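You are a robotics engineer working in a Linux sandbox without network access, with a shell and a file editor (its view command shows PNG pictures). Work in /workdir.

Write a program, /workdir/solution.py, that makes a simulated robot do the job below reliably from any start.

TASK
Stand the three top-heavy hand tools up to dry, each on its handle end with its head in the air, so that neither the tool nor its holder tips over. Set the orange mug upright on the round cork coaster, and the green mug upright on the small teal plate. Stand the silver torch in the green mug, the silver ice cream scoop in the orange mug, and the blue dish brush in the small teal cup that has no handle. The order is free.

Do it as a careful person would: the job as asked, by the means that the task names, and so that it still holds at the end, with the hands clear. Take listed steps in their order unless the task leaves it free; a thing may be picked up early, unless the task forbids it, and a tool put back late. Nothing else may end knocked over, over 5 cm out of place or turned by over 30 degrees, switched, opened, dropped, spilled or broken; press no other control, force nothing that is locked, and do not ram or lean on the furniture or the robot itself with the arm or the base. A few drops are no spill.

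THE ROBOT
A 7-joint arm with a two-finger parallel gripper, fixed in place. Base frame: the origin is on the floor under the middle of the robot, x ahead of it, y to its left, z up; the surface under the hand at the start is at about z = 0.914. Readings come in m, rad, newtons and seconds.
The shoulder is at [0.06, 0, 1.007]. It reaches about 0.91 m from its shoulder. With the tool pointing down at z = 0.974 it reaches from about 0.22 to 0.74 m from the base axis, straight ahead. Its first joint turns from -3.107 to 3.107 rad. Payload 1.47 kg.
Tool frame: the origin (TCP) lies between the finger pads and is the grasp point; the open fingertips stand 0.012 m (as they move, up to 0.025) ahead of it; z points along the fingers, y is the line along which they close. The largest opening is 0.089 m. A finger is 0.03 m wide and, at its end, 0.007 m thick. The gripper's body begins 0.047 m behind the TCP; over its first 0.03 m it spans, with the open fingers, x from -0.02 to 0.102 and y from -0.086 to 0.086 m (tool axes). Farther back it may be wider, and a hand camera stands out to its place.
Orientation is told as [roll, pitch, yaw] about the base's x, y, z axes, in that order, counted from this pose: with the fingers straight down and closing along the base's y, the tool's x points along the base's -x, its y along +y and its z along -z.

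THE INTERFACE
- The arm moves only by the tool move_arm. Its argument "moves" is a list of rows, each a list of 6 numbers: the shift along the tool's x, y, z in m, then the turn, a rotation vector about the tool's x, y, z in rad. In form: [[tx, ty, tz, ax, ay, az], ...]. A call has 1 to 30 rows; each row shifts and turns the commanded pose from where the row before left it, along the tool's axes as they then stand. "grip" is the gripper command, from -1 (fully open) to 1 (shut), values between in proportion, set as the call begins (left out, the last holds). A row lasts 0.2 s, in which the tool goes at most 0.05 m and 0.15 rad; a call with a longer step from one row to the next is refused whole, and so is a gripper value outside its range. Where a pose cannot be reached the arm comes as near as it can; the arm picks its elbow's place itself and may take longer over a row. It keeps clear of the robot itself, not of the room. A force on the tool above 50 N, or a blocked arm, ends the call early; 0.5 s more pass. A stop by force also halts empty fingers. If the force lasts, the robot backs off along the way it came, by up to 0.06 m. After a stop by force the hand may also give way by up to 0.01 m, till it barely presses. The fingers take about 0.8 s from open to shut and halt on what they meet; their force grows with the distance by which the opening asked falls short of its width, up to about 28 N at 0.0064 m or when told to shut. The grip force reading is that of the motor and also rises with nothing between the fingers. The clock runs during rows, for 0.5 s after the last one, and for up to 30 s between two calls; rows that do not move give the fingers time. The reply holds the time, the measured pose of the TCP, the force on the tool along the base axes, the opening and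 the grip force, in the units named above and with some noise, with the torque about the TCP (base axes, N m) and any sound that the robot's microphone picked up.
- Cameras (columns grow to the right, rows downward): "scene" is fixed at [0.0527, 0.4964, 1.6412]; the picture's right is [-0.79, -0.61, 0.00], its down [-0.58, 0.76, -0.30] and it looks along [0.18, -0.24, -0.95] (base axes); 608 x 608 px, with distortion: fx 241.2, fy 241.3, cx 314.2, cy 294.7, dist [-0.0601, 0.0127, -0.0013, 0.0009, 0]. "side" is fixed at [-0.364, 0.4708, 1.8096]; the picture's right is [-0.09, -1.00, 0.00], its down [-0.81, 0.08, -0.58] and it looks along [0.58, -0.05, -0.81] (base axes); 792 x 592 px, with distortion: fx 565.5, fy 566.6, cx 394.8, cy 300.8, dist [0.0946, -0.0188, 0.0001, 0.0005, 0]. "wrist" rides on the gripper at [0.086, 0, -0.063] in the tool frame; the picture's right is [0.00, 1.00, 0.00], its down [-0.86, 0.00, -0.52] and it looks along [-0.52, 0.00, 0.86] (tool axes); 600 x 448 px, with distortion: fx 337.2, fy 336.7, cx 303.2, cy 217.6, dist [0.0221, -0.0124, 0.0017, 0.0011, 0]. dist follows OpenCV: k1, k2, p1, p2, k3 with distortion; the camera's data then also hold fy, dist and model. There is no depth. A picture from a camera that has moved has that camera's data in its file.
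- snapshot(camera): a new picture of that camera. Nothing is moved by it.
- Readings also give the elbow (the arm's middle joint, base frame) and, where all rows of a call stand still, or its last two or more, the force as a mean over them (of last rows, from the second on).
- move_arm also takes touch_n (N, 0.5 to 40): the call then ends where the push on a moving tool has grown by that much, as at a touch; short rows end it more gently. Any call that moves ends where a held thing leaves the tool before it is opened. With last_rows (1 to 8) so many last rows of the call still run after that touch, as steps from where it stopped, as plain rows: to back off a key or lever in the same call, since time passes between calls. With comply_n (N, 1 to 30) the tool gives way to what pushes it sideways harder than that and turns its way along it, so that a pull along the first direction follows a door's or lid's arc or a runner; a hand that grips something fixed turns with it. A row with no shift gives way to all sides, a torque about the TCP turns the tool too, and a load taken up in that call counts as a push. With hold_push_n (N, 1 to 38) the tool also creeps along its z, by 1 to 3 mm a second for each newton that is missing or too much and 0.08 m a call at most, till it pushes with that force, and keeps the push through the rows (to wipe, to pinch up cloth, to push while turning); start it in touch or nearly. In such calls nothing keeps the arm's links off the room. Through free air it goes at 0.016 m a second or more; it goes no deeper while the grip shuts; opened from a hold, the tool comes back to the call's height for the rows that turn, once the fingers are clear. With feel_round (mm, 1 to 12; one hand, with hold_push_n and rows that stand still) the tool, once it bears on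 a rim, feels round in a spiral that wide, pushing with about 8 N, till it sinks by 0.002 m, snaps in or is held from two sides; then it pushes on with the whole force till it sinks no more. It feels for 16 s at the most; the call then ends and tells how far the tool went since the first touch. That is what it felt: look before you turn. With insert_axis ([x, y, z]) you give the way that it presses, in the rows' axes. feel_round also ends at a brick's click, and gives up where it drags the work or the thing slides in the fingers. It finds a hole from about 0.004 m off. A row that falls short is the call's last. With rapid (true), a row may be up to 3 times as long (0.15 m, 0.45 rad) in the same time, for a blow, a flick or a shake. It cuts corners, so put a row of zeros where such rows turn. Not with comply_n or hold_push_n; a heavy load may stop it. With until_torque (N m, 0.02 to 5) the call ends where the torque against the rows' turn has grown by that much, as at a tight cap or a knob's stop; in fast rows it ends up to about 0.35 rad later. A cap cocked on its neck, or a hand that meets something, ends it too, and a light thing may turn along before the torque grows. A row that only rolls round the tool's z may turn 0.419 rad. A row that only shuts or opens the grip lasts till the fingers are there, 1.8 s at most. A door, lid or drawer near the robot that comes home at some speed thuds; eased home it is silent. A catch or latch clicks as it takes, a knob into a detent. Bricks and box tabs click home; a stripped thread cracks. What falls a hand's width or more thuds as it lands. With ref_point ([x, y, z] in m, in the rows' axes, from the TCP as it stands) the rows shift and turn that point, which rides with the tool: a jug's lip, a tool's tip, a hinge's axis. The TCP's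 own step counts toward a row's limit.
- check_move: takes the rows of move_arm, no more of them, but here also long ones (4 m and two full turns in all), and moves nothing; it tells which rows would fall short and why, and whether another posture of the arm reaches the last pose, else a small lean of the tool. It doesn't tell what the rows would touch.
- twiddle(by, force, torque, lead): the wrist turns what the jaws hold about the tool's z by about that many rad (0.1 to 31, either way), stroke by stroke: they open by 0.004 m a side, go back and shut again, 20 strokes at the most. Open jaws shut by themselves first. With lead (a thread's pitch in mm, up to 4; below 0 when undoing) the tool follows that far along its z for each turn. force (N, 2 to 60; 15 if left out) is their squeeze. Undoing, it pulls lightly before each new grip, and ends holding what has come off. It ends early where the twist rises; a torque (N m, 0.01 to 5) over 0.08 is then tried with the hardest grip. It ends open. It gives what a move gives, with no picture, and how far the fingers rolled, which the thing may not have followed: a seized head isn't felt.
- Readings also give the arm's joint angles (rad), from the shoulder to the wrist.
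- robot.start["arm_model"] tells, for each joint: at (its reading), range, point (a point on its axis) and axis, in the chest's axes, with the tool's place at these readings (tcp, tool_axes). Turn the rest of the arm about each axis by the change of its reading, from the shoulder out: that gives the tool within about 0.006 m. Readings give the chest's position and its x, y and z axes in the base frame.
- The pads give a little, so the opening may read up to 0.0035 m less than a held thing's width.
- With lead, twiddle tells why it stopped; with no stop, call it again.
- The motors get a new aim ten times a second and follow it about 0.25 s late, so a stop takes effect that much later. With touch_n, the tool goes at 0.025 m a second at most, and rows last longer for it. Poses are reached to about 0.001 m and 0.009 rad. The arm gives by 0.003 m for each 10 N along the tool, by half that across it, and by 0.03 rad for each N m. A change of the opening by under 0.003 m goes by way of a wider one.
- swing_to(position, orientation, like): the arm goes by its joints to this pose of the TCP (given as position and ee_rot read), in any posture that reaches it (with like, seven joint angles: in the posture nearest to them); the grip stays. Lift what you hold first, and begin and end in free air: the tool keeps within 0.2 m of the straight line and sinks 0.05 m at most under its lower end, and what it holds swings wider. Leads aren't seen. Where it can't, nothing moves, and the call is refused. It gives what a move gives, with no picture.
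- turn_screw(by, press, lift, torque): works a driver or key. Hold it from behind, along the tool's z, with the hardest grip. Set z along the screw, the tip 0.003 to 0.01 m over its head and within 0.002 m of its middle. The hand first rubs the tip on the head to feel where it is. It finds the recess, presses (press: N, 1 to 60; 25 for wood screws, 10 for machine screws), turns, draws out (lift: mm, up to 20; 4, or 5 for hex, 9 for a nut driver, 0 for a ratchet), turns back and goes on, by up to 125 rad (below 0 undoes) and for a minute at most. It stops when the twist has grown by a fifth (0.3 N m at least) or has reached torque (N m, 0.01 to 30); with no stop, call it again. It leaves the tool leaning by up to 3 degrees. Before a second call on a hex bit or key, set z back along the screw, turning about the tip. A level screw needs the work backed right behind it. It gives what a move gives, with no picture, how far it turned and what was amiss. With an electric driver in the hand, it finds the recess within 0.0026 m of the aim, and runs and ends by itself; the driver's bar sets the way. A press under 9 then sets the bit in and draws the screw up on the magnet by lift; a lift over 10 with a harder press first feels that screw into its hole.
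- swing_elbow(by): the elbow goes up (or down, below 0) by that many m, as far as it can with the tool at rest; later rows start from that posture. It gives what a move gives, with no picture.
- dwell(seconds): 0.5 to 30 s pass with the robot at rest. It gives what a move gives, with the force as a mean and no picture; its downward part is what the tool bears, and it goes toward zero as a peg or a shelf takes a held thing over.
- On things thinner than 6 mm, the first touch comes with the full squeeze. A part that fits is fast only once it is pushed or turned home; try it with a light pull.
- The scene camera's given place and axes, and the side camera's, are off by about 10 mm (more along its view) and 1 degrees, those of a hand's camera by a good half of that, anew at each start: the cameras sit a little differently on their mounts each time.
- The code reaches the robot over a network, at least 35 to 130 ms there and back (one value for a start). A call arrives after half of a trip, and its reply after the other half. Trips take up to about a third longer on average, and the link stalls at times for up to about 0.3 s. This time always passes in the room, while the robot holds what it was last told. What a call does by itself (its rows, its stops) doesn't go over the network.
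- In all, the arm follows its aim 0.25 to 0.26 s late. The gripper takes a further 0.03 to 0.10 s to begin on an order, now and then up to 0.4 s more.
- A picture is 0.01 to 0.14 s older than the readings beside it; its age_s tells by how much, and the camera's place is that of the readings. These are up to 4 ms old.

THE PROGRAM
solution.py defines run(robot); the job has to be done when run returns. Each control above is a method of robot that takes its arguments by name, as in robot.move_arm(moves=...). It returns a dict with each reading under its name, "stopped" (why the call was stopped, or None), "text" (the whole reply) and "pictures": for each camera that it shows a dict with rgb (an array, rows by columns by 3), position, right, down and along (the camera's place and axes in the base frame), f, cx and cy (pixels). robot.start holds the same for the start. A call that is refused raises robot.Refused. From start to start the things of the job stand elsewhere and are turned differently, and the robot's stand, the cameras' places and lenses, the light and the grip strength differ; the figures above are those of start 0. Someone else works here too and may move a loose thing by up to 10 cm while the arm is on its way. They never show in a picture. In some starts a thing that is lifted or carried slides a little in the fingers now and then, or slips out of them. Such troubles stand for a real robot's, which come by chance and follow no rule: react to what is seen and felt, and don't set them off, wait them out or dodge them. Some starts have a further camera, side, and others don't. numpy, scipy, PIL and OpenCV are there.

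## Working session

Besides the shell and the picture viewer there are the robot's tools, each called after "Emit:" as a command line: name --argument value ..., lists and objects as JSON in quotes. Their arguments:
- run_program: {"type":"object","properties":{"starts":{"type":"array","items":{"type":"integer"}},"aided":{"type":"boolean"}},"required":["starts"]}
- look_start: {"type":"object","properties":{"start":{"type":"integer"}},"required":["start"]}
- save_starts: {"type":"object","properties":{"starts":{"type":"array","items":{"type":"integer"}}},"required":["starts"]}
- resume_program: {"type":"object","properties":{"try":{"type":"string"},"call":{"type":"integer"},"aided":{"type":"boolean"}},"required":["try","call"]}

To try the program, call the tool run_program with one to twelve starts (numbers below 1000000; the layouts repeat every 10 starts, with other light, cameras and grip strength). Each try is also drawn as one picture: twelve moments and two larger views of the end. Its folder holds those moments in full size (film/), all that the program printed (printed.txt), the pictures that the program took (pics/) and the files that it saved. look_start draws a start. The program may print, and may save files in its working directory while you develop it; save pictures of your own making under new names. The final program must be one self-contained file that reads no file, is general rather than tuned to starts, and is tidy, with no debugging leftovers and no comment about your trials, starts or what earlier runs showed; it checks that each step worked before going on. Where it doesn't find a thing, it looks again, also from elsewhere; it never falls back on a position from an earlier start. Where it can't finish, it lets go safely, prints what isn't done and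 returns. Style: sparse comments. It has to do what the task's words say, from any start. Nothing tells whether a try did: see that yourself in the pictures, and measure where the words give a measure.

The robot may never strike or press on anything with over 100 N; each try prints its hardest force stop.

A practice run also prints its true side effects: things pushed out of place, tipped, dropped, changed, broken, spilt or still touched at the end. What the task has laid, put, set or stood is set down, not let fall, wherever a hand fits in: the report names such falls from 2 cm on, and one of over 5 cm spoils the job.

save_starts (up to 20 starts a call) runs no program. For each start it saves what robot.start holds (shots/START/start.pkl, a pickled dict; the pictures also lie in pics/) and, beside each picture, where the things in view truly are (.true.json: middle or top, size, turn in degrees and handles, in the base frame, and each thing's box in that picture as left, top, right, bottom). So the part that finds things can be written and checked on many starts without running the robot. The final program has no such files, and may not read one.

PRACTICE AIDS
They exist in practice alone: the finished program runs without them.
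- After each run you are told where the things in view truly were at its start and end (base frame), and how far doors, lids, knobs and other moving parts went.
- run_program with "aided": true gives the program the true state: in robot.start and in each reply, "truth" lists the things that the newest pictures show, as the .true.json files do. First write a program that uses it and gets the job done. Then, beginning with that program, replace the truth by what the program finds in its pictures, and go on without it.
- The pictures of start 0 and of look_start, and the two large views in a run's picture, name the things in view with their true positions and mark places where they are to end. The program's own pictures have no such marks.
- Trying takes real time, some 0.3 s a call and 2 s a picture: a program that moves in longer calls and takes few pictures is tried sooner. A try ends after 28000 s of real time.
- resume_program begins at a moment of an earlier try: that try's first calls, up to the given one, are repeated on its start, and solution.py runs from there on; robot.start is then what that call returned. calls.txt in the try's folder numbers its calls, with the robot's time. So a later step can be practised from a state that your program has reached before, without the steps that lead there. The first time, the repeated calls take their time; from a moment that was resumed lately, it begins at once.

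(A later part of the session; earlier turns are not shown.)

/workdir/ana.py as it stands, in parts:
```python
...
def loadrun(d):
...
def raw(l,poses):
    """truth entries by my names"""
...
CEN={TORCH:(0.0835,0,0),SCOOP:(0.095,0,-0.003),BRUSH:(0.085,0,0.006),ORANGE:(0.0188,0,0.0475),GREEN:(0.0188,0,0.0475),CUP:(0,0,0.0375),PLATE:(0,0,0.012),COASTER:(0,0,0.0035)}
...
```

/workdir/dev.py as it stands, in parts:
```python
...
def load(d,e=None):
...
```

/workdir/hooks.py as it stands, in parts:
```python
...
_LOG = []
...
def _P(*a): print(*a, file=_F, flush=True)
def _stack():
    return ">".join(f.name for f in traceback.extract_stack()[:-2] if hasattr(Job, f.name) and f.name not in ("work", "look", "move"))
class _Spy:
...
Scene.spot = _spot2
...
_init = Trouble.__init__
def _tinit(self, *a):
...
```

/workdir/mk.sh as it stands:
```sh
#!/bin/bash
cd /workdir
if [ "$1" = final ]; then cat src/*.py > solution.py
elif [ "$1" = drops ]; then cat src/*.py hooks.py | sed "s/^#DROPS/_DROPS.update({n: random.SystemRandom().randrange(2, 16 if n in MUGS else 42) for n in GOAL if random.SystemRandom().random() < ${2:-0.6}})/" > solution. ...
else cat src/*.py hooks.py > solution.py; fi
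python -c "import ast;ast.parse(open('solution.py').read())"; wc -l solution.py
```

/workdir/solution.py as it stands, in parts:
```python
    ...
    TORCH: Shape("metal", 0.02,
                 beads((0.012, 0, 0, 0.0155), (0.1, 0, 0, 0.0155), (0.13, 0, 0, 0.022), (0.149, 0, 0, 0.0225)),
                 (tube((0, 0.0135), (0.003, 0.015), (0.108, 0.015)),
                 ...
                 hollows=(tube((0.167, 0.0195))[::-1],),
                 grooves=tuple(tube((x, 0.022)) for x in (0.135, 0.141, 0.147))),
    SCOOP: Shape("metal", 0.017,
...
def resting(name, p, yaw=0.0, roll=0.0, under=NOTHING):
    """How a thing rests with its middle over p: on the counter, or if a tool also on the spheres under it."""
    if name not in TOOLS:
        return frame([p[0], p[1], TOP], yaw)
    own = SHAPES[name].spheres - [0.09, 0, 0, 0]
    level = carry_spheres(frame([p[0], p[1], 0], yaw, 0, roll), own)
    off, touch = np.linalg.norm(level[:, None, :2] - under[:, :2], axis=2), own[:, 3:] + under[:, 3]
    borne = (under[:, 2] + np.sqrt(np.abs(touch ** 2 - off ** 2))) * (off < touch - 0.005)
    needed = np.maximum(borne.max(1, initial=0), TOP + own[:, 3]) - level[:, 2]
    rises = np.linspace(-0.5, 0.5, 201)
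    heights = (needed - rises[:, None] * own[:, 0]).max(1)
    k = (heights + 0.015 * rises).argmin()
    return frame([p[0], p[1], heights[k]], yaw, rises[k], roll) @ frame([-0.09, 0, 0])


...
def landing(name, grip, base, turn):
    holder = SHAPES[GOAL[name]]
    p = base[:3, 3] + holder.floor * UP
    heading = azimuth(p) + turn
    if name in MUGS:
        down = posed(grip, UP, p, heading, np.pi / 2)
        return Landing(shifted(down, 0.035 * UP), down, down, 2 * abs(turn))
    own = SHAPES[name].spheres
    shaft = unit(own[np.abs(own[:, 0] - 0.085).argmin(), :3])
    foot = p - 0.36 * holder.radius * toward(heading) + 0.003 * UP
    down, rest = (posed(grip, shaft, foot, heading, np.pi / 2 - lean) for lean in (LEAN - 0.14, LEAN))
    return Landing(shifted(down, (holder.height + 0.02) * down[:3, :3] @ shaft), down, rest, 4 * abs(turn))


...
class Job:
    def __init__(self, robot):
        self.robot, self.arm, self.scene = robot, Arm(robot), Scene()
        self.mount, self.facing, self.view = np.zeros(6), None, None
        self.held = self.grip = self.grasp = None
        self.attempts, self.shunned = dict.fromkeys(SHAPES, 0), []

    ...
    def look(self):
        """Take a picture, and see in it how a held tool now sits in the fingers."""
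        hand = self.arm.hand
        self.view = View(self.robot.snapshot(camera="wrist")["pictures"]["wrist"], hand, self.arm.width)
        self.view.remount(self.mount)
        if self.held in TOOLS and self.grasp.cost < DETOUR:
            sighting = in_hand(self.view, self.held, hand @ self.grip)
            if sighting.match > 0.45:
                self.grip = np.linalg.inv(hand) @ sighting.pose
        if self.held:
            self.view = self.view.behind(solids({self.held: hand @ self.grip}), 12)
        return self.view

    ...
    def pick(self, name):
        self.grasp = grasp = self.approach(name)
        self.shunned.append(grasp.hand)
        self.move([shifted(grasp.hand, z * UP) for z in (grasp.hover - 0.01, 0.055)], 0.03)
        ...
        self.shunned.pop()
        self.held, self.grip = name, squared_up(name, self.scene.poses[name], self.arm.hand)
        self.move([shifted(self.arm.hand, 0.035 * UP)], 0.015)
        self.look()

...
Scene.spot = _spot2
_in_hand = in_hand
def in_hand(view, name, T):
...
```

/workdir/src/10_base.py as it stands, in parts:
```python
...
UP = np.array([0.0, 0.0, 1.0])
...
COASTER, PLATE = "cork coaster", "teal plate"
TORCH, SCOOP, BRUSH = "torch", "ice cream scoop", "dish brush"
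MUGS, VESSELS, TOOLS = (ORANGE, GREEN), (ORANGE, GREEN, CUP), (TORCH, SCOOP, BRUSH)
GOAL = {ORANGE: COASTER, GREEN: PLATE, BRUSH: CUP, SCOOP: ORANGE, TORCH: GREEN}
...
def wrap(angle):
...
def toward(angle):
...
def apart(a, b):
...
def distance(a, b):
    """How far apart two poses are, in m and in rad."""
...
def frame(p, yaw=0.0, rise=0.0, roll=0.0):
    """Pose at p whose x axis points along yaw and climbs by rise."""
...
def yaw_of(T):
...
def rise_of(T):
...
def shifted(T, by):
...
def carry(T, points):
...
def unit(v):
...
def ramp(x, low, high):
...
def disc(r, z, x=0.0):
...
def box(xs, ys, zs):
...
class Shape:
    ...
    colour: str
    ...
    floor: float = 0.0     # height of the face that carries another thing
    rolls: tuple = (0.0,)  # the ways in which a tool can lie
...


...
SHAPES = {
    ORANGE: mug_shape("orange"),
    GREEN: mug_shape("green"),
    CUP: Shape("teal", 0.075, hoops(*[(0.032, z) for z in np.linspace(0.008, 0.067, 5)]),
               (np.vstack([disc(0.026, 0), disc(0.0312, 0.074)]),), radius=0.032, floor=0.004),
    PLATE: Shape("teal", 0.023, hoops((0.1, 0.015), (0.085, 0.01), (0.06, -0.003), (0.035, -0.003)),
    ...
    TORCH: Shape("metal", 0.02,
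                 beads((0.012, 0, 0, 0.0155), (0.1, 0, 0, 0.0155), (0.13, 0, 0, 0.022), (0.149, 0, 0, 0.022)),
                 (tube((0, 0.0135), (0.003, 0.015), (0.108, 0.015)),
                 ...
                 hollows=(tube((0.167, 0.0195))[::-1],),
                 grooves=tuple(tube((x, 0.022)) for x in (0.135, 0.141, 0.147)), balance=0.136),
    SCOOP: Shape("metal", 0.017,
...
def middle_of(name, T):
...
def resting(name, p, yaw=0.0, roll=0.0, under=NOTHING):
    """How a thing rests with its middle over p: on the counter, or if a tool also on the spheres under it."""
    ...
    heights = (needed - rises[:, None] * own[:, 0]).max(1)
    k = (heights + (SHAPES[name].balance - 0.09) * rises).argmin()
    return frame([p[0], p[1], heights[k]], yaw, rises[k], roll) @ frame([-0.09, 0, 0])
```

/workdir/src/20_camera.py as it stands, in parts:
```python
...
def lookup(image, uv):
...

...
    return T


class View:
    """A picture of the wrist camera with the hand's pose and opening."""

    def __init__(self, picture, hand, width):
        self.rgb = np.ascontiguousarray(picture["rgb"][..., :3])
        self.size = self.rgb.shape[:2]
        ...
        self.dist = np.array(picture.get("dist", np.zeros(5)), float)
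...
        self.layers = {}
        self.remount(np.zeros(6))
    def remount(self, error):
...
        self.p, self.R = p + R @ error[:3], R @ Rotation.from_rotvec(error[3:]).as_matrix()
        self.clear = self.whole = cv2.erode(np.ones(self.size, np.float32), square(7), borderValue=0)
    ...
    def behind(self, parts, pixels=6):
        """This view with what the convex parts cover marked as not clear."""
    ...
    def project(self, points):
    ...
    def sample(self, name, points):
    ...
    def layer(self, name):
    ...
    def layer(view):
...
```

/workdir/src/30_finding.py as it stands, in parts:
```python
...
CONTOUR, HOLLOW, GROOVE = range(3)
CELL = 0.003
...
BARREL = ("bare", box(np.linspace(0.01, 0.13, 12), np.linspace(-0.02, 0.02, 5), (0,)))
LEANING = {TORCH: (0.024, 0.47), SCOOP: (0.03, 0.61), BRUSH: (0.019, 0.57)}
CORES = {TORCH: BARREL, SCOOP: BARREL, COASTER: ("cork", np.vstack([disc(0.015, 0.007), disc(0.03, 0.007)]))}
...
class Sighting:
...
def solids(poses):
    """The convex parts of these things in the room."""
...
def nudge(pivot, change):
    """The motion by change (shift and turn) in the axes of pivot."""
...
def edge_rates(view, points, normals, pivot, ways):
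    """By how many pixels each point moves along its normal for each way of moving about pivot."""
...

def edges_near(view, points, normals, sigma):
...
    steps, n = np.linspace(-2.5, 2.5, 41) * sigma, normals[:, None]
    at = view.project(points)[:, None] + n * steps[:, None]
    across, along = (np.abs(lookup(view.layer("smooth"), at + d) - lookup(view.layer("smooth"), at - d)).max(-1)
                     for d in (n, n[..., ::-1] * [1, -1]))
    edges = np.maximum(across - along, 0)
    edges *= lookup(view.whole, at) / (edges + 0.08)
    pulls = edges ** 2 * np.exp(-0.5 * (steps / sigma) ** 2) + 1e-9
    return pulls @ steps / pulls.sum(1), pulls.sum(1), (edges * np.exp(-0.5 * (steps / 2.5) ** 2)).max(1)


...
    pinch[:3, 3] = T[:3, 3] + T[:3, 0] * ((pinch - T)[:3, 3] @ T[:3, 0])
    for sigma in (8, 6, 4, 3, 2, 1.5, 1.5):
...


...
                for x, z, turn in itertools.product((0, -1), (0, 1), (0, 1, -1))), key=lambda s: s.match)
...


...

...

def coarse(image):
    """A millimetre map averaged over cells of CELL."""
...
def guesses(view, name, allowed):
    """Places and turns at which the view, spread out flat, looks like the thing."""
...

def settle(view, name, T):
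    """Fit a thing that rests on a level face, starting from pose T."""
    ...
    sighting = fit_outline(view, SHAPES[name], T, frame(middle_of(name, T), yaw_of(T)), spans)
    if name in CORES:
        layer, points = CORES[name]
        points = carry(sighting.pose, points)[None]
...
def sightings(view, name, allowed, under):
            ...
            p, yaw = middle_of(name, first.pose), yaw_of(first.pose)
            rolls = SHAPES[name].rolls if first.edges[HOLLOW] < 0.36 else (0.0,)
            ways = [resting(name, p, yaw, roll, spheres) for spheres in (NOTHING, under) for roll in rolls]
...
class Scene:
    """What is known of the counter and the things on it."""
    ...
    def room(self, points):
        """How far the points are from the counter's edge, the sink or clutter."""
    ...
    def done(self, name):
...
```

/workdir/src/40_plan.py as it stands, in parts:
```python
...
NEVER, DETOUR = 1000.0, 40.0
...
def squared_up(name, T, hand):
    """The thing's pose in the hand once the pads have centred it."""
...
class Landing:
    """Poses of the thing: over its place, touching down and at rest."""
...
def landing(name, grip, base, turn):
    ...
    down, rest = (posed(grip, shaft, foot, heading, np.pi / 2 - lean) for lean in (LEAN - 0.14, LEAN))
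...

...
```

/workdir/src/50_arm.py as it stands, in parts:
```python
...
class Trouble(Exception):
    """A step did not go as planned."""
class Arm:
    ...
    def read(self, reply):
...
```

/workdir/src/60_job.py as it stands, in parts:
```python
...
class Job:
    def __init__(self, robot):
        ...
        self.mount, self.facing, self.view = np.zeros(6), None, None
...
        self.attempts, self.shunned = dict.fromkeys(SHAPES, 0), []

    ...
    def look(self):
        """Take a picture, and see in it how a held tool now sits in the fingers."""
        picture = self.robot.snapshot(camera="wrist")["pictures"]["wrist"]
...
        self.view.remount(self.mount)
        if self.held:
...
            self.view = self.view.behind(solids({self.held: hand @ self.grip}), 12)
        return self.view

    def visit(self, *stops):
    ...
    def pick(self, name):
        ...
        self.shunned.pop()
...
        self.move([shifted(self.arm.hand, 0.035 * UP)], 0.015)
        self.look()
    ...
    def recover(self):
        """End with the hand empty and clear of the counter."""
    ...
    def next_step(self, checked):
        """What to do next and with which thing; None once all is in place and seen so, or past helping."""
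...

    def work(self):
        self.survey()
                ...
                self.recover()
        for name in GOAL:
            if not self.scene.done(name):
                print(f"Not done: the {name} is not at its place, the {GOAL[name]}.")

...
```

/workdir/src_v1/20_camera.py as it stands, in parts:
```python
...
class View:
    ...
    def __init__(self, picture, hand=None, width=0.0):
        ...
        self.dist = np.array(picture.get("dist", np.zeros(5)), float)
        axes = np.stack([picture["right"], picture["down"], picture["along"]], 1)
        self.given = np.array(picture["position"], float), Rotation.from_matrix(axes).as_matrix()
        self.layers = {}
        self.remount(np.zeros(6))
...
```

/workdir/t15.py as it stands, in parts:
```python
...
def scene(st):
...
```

View /workdir/v/a.png

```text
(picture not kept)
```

```bash
cd /workdir; python - <<'E'
s=open('src/30_finding.py').read()
a=s.index("def snap(view"); b=s.index("def coarse(image)")
s=s[:a]+'''def edges_near(view, points, normals, sigma):
    """For each point: the pixels along its normal to the edges about it, their pull, and the sharpness right there."""
    steps, n = np.linspace(-2.5, 2.5, 41) * sigma, normals[:, None]
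    at = view.project(points)[:, None] + n * steps[:, None]
    across, along = (np.abs(lookup(view.layer("smooth"), at + d) - lookup(view.layer("smooth"), at - d)).max(-1)
                     for d in (n, n[..., ::-1] * [1, -1]))
    edges = np.maximum(across - along, 0)
    edges *= lookup(view.whole, at) / (edges + 0.08)
    pulls = edges ** 2 * np.exp(-0.5 * (steps / sigma) ** 2) + 1e-9
    return pulls @ steps / pulls.sum(1), pulls.sum(1), (edges * np.exp(-0.5 * (steps / 2.5) ** 2)).max(1)


def snap(view, edges_at, T, play, start=(0, 0, 0, 0, 0, 0)):
    """Draw a held tool's edges onto the picture's; play limits its shifts and turns between the pads."""
    pinch, change = view.hand.copy(), np.array(start, float)
    pinch[:3, 3] = T[:3, 3] + T[:3, 0] * ((pinch - T)[:3, 3] @ T[:3, 0])
    for sigma in (8, 6, 4, 3, 2, 1.5, 1.5):
        points, normals, kinds = edges_at(nudge(pinch, change * play) @ T)
        rates = edge_rates(view, points, normals, pinch, np.diag(play))
        offsets, pulls, sharpness = edges_near(view, points, normals, sigma)
        worth = np.where(kinds == HOLLOW, 2, 1) * lookup(view.whole, view.project(points[None]))[0] + 1e-9
        weighted = rates.T * worth * pulls / (pulls + 0.5) / (2 * sigma ** 2)
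        change += 1.3 * np.linalg.solve(weighted @ rates + np.eye(6), weighted @ offsets - change)
    return Sighting(nudge(pinch, change * play) @ T, np.average(sharpness, weights=worth) - 0.01 * change @ change, 1)


def slid(view, edges_at, T, than):
    """A new pose of a held tool that fits the picture clearly better than a given sighting, if there is one."""
    best = max((snap(view, edges_at, T, SLIDING, (x, 0, z, 0, turn, 0))
                for x, z, turn in itertools.product((0, -1), (0, 1), (0, 1, -1))), key=lambda s: s.match)
    return best if best.match > max(than.match + 0.11, 0.45) else None


class Marks:
    """The edges of a tool as they show when it has just been gripped, by which its slides are followed."""

    def __init__(self, view, name, T):
        edges_at = functools.partial(outline, view, SHAPES[name])
        fit = snap(view, edges_at, T, SETTLING)
        if (moved := slid(view, edges_at, T, fit)) and moved.match > fit.match + 0.2:
            fit, T = moved, moved.pose
        points, normals, kinds = edges_at(fit.pose)
        pixel = normals @ view.R[:, :2].T * ((points - view.p) @ view.R[:, 2:]) / view.K[0, 0]
        for sigma in (4, 3, 2, 1.5, 1.5):
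            offsets, _, sharpness = edges_near(view, points, normals, sigma)
            points = points + pixel * offsets[:, None]
        keep = sharpness >= min(0.4, np.median(sharpness))
        self.pairs, self.kinds = carry(np.linalg.inv(T), np.stack([points, points + pixel])[:, keep]), kinds[keep]
        self.grip = np.linalg.inv(view.hand) @ T

    def follow(self, view):
        """The tool's pose in the hand by this view."""
        def edges_at(pose):
            inner, outer = carry(pose, self.pairs)
            return inner, unit(view.project(outer) - view.project(inner)), self.kinds

        T = view.hand @ self.grip
        still = snap(view, edges_at, T, CREEPING)
        self.grip = np.linalg.inv(view.hand) @ (slid(view, edges_at, T, still) or still).pose
        return self.grip


'''+s[b:]
s=s.replace('''CELL = 0.003
''','''CELL = 0.003
SLIDING = np.array([0.008, 0.002, 0.008, 0.1, 0.15, 0.03])
SETTLING, CREEPING = SLIDING * [0.4, 1, 0.4, 1, 0.1, 1], SLIDING * [0.1, 0.3, 0.1, 0.3, 0.04, 0.3]
''')
open('src/30_finding.py','w').write(s)

s=open('src/20_camera.py').read()
s=s.replace('''class View:
    """A picture of the wrist camera with the hand's pose and opening."""

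    def __init__(self, picture, hand, width):
''','''def camera_pose(picture):
    T = frame(picture["position"])
    T[:3, :3] = Rotation.from_matrix(np.stack([picture[k] for k in ("right", "down", "along")], 1)).as_matrix()
    return T


class View:
    """A picture of the wrist camera with the hand's pose and opening."""

    def __init__(self, picture, hand, width):
''')
s=s.replace('''        axes = np.stack([picture["right"], picture["down"], picture["along"]], 1)
        self.given = np.array(picture["position"], float), Rotation.from_matrix(axes).as_matrix()
''','''        self.given = camera_pose(picture)
''')
s=s.replace('''        p, R = self.given
''','''        p, R = self.given[:3, 3], self.given[:3, :3]
''')
open('src/20_camera.py','w').write(s)

s=open('src/60_job.py').read()
a=s.index("        hand = self.arm.hand\n        self.view = View("); b=s.index("        return self.view\n")
s=s[:a]+'''        picture = self.robot.snapshot(camera="wrist")["pictures"]["wrist"]
        hand = camera_pose(picture) @ self.hand_from_camera
        self.view = View(picture, hand, self.arm.width)
        self.view.remount(self.mount)
        if self.held:
            self.grip = self.marks.follow(self.view) if self.marks else self.grip
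            self.view = self.view.behind(solids({self.held: hand @ self.grip}), 12)
'''+s[b:]
s=s.replace('''        self.held = self.grip = self.grasp = None
''','''        self.hand_from_camera = np.linalg.inv(camera_pose(robot.start["pictures"]["wrist"])) @ self.arm.hand
        self.held = self.grip = self.grasp = self.marks = None
''')
s=s.replace('''        self.held, self.grip = name, squared_up(name, self.scene.poses[name], self.arm.hand)
''','''        self.grip, self.marks = squared_up(name, self.scene.poses[name], self.arm.hand), None
        if name in TOOLS and grasp.cost < DETOUR - 5:
            self.marks = Marks(self.look(), name, self.view.hand @ self.grip)
        self.held = name
''')
open('src/60_job.py','w').write(s)

s=open('src/40_plan.py').read()
s=s.replace('''    return Landing(shifted(down, (holder.height + 0.02) * down[:3, :3] @ shaft), down, rest, 4 * abs(turn))''',
'''    return Landing(shifted(down, 1.24 * (base[:3, 3] + holder.height * UP - foot)), down, rest, 4 * abs(turn))''')
open('src/40_plan.py','w').write(s)

s=open('src/10_base.py').read()
s=s.replace('''    rolls: tuple = (0.0,)  # the ways in which a tool can lie
''','''    rolls: tuple = (0.0,)  # the ways in which a tool can lie
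    balance: float = 0.105  # where along a tool its weight acts
''')
s=s.replace("for x in (0.135, 0.141, 0.147))),","for x in (0.135, 0.141, 0.147)), balance=0.136),")
s=s.replace("(0.13, 0, 0, 0.022), (0.149, 0, 0, 0.0225))","(0.13, 0, 0, 0.022), (0.149, 0, 0, 0.022))")
s=s.replace("(heights + 0.015 * rises)","(heights + (SHAPES[name].balance - 0.09) * rises)")
open('src/10_base.py','w').write(s)

s=open('hooks.py').read()
a=s.index("_in_hand = in_hand"); b=s.index("_init = Trouble.__init__")
s=s[:a]+'''_slid = slid
def slid(view, edges_at, T, than):
    s = _slid(view, edges_at, T, than); d = distance(T, (s or than).pose)
    _P(f"   in_hand {(s or than).match:.2f} still {than.match:.2f} foot moved {d[0] * 1000:.1f} mm {np.degrees(d[1]):.1f} deg"); return s
_follow = Marks.follow
def _follow2(self, view):
    g = _LOG[-1]["seen_grip"] = _follow(self, view); return g
Marks.follow = _follow2
'''+s[b:]
open('hooks.py','w').write(s)
E
grep -n "given" src/*.py; python -c "
from ana import *
for n in TOOLS: T=resting(n,[0.5,0]); print(n,carry(T,np.array(CEN[n])),np.degrees(rise_of(T)))
"; grep -n -B12 -A6 "arm is stretched" runs/014_start46/log.txt | sed 's/transfer>//; s/cpu[0-9.]* //; s/ F \[[^]]*\]//' | cut -c1-190
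```

```text
src/10_base.py:121:    """Circles round the x axis, each given as (x, radius) or (x, radius, z of its middle)."""
src/10_base.py:159:    """Spheres round the z axis, each hoop given as (outer radius, height)."""
src/20_camera.py:49:        self.given = camera_pose(picture)
src/20_camera.py:54:        p, R = self.given[:3, 3], self.given[:3, :3]
src/30_finding.py:174:    """A new pose of a held tool that fits the picture clearly better than a given sighting, if there is one."""
torch [0.494 0.    0.936] 0.0
ice cream scoop [0.505 0.    0.926] 1.718873385392471
dish brush [0.495 0.    0.927] 0.2864788975654119
420-310 657.7 move_ pick 1 {'grip': 1.0} [0.2294, 0.4975, 0.9454] w 0.0195 el 1.2882 J [1.2, 0.2, 0.1, 1.9, -0.0, 1.0, -0.0]
421-311 659.1 move_ pick 4 {} [0.2296, 0.4964, 0.9795] w 0.0195 el 1.2908 J [1.2, 0.1, 0.1, 1.9, -0.0, 1.1, -0.0]
422-312 pic 99 pick
423-   in_hand 0.49 moved 2.8 mm 10.0 deg
424-313 667.8 move_ deliver>seek>travel 29 {} [0.3562, 0.3857, 1.1633] w 0.0195 el 1.2987 J [0.9, -0.4, 0.0, 2.8, -0.0, -0.8, 0.0]
425-314 pic 100 deliver>seek
426-   in_hand 0.56 moved 9.7 mm 4.8 deg
427-   spot orange mug 0.87 [0.349 0.573 0.921] [120.   0.   0.]
428-315 673.5 move_ deliver>travel 17 {} [0.3812, 0.5781, 1.1623] w 0.0195 el 1.1605 J [1.3, 0.9, 0.4, 1.1, 1.2, -1.4, -1.3]
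429-316 pic 101 deliver
430-   in_hand 0.64 moved 2.9 mm 0.9 deg
431-TROUBLE the ice cream scoop needs another hold deliver>landing
432:317 677.1 move_ recover>park>travel 29 {} [0.3972, 0.5441, 1.1526] w 0.0195 el 1.1366 J [1.3, 1.0, 0.6, 0.5, 1.6, -1.4, -1.8] !! out of reach, approached as far as the arm can: row 7 (ro
433-TROUBLE the arm fell short of its pose recover>park>travel
434-318 678.5 swing recover>park>travel 0 {} [0.3976, 0.5442, 1.1535] w 0.0195 el 1.1369 J [1.3, 1.0, 0.6, 0.5, 1.6, -1.4, -1.8] !! out of reach, approached as far as the arm can: row 1
435-319 684.7 move_ recover>park>travel 24 {} [0.4381, 0.4131, 0.9732] w 0.0195 el 1.1777 J [0.4, 0.9, 1.1, 1.1, 2.3, -1.3, -2.7]
436-320 685.7 move_ recover>park>set_down 2 {} [0.4384, 0.4146, 0.9721] w 0.0195 el 1.1776 J [0.4, 0.9, 1.1, 1.1, 2.3, -1.3, -2.7]
437-321 687.9 move_ recover>park>set_down 3 {'touch_n': 2.5} [0.4382, 0.4142, 0.9423] w 0.0187 el 1.1724 J [0.3, 0.9, 1.1, 1.2, 2.2, -1.3, -2.6] STOP stopped in row 2: the force on the tool 
438-NOTE touch ice c 4
```

```bash
cd /workdir; sed -i 's/shifted(down, 1.24 \* /shifted(down, 1.3 * /' src/40_plan.py; cat > t24.py <<'E'
from ana import *
import random
random.seed(1)
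def domes(v,sc,mask):
    v=v.behind(solids(mask),3); out=[]
    for p,yaw in guesses(v,SCOOP,lambda P: sc.room(P)>0):
        f=settle(v,SCOOP,resting(SCOOP,p,yaw)); s=settle(v,SCOOP,resting(SCOOP,middle_of(SCOOP,f.pose),yaw_of(f.pose),np.pi))
        if sc.room(middle_of(SCOOP,s.pose))>0.012: out.append((s,f,gleam(v,s.pose)))
    return out
def gleam(v,T):
    r=[]
    for P in (box(np.linspace(0.015,0.13,12),np.linspace(-0.008,0.008,7),(0,)).reshape(12,7,3), np.stack([disc(r,-0.01,0.166) for r in (0.005,0.01,0.015,0.02)])):
        s=v.sample('shade',carry(T,P)); r.append(np.ptp(s.mean(0)) if len(P)==12 else s.std())
    return np.round(r,2)
pos=[];neg=[]
for d in (['runs/014_start46'] if sys.argv[1]=='p' else sorted(glob.glob('runs/01[34]*'))[::2]):
    L=loadrun(d); sc=Scene(); vars(sc).update(pickle.load(open(d+'/scene.pkl','rb')))
    for i,l in enumerate(L):
        if l['held'] or i<9 or SCOOP not in l['poses']: continue
        t=raw(l,l['poses']).get(SCOOP)
        cover={n:T for n,T in l['poses'].items() if n not in (COASTER,PLATE,SCOOP)}
        if sys.argv[1]=='p':
            if t and t['tilt']>170 and i%3==0:
                r=[(s,f,g) for s,f,g in domes(l['v'],sc,cover) if apart(middle_of(SCOOP,s.pose),t['centre'])<0.025 and abs(wrap(yaw_of(s.pose)-np.radians(t['yaw'])))<0.3]
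                print(i,[(round(s.edges[0],2),round(s.seen,2),g,'up',round(f.merit,2),round(f.edges[1],2),round(1000*(carry(s.pose,np.array(CEN[SCOOP]))-t['centre'])@toward(yaw_of(s.pose)))) for s,f,g in r])
        elif i%3==0:
            if i%2: cover.pop(TORCH,None)
            for s,f,g in domes(l['v'],sc,cover):
                if s.edges[0]>0.3 and s.seen>0.5 and s.match>0 and not (t and apart(middle_of(SCOOP,s.pose),t['centre'])<0.03 and abs(wrap(yaw_of(s.pose)-np.radians(t['yaw'])))<0.3):
                    print(d[5:],i,round(s.edges[0],2),round(s.seen,2),g,'scoop',t and round(apart(middle_of(SCOOP,s.pose),t['centre']),2),'torch',round(apart(middle_of(SCOOP,s.pose),middle_of(TORCH,l['poses'][TORCH])),2),TORCH in cover)
E
python t24.py p > a.txt & python t24.py n | sort -k3 -r | head -24; wait; sed 's/np.float[0-9]*//g; s/array//; s/, dtype=float32//' a.txt | cut -c1-150
```

```text
014_start42 45 0.72 0.58 [0.55 0.17] scoop 0.16 torch 0.0 False
014_start42 33 0.56 0.87 [0.82 0.32] scoop 0.14 torch 0.03 False
014_start42 45 0.54 0.91 [0.4  0.36] scoop 0.12 torch 0.05 False
014_start44 48 0.54 0.66 [0.08 0.54] scoop 0.32 torch 0.07 True
013_start34 15 0.53 0.57 [0.59 0.  ] scoop 0.04 torch 0.12 False
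014_start42 33 0.52 0.89 [0.76 0.32] scoop 0.14 torch 0.03 False
014_start42 21 0.52 0.8 [0.48 0.41] scoop 0.11 torch 0.07 False
014_start42 27 0.52 0.68 [0.6  0.33] scoop 0.16 torch 0.0 False
014_start44 18 0.52 0.58 [0.73 0.  ] scoop 0.04 torch 0.12 True
014_start42 27 0.5 1.0 [0.45 0.36] scoop 0.12 torch 0.05 False
014_start44 63 0.5 1.0 [0.27 0.57] scoop 0.71 torch 0.37 False
014_start42 33 0.5 0.74 [0.53 0.08] scoop 0.13 torch 0.04 False
014_start46 24 0.5 0.64 [0.95 0.  ] scoop 0.04 torch 0.18 True
014_start44 27 0.5 0.56 [0.35 0.  ] scoop 0.11 torch 0.01 False
014_start46 69 0.49 0.83 [0.28 0.23] scoop 0.04 torch 0.11 False
013_start34 54 0.49 0.77 [0.57 0.08] scoop 0.48 torch 0.26 True
013_start34 21 0.49 0.68 [0.81 0.  ] scoop 0.04 torch 0.13 False
014_start46 102 0.49 0.6 [0.45 0.  ] scoop 0.09 torch 0.46 True
014_start46 18 0.49 0.54 [0.09 0.47] scoop 0.15 torch 0.05 True
014_start46 150 0.47 0.74 [0.58 0.53] scoop 0.04 torch 0.44 True
013_start38 42 0.47 0.65 [0.02 0.38] scoop 0.23 torch 0.34 True
013_start38 36 0.47 0.65 [0.02 0.37] scoop 0.23 torch 0.34 True
014_start44 12 0.46 1.0 [1.03 0.54] scoop 0.53 torch 0.63 True
014_start44 39 0.46 0.85 [0.2  0.28] scoop 0.18 torch 0.05 False
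66 [((0.48), 1.0, ([0.49, 0.27]), 'up', (0.07), (0.18), -2)]
69 [((0.66), 1.0, ([0.53, 0.27]), 'up', (0.28), (0.21), 4), ((0.66), 1.0, array([0.51, 0.28], dtype=float32), 'up', (0.11), (0.22), 3)]
75 []
78 [((0.66), 0.84, ([0.41, 0.25]), 'up', (0.59), (0.36), 2), ((0.65), 0.86, array([0.4 , 0.26], dtype=float32), 'up', (0.38), (0.39), 1)]
84 []
87 [((0.46), 1.0, ([0.36, 0.25]), 'up', (0.39), (0.33), -11)]
90 [((0.46), 1.0, ([0.52, 0.27]), 'up', (0.04), (0.24), -2)]
93 [((0.45), 1.0, ([0.35, 0.25]), 'up', (0.38), (0.33), -11)]
96 [((0.46), 1.0, ([0.49, 0.27]), 'up', (0.05), (0.15), -2)]
102 [((0.52), 0.97, ([0.47, 0.24]), 'up', (0.1), (0.29), -1)]
105 [((0.47), 1.0, ([0.71, 0.22]), 'up', (0.09), (0.24), 5)]
108 [((0.47), 1.0, ([0.37, 0.27]), 'up', (0.07), (0.18), -1)]
111 [((0.46), 1.0, ([0.37, 0.28]), 'up', (0.08), (0.3), -2)]
114 [((0.46), 1.0, ([0.37, 0.27]), 'up', (0.08), (0.31), -1)]
117 [((0.46), 1.0, ([0.36, 0.27]), 'up', (0.04), (0.15), -1)]
120 [((0.49), 1.0, ([0.65, 0.23]), 'up', (0.11), (0.26), 0)]
123 [((0.46), 1.0, ([0.34, 0.27]), 'up', (0.06), (0.17), -1)]
126 [((0.46), 1.0, ([0.41, 0.28]), 'up', (0.08), (0.3), -1)]
129 [((0.47), 1.0, ([0.38, 0.27]), 'up', (0.07), (0.18), -1)]
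132 [((0.46), 1.0, ([0.36, 0.27]), 'up', (0.08), (0.3), -1)]
135 [((0.5), 1.0, ([0.66, 0.22]), 'up', (0.12), (0.24), 0)]
138 [((0.46), 1.0, ([0.37, 0.27]), 'up', (0.06), (0.18), 0)]
141 [((0.46), 1.0, ([0.35, 0.27]), 'up', (0.05), (0.17), -1)]
144 [((0.46), 1.0, ([0.38, 0.27]), 'up', (0.06), (0.17), -1)]
147 [((0.47), 1.0, ([0.39, 0.27]), 'up', (0.06), (0.18), -1)]
150 [((0.51), 1.0, ([0.67, 0.23]), 'up', (0.1), (0.26), 0)]
153 [((0.52), 0.82, ([0.71, 0.27]), 'up', (0.41), (0.39), -1), ((0.43), 0.89, array([0.38, 0.23], dtype=float32), 'up', (0.01), (0.18), 13)]
```

```bash
cd /workdir; python - <<'E'
s=open('src/30_finding.py').read()
s=s.replace('''def settle(view, name, T):''','''def gleam(view, T):
    """How clearly the scoop's handle and the back of its bowl mirror the lights."""
    handle = box(np.linspace(0.015, 0.13, 12), np.linspace(-0.008, 0.008, 7), (0,)).reshape(12, 7, 3)
    bowl = np.stack([disc(r, -0.01, 0.166) for r in (0.005, 0.01, 0.015, 0.02)])
    handle, bowl = (view.sample("shade", carry(T, points)) for points in (handle, bowl))
    return ramp(np.ptp(handle.mean(0)), 0.1, 0.25) * ramp(bowl.std(), 0.08, 0.17)


def settle(view, name, T):''')
s=s.replace('''    if name in CORES:
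''','''    if name == SCOOP and T[2, 2] < 0:
        sighting.match = 0.72 * ramp(sighting.edges[CONTOUR], 0.28, 0.5) * gleam(view, sighting.pose)
    if name in CORES:
''')
s=s.replace("first.edges[HOLLOW] < 0.36","first.edges[HOLLOW] < 0.41")
open('src/30_finding.py','w').write(s)

s=open('src/60_job.py').read()
a=s.index("    def work(self):"); b=s.index("        for name in GOAL:\n            if not self.scene.done(name):\n                print")
s=s[:a]+'''    def attempt(self, act, *names):
        try:
            act(*names)
            return True
        except (Trouble, self.robot.Refused) as trouble:
            print(f"Trouble: {trouble}")
            self.recover()
            return False

    def work(self):
        surveyed, checked = any(self.attempt(self.survey) for _ in range(3)), set()
        while surveyed and (step := self.next_step(checked)):
            act, name = step
            checked = checked | {name} if act == self.find else set()
            worked = self.attempt(act, name)
            self.attempts[name] += 1 if act == self.transfer else 0 if worked else 3
'''+s[b:]
open('src/60_job.py','w').write(s)
s=open('hooks.py').read()
s=s.replace('("work", "look", "move")','("work", "look", "move", "attempt")')
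open('hooks.py','w').write(s)
E
./mk.sh drops 0.6
```

```text
1686 solution.py
```

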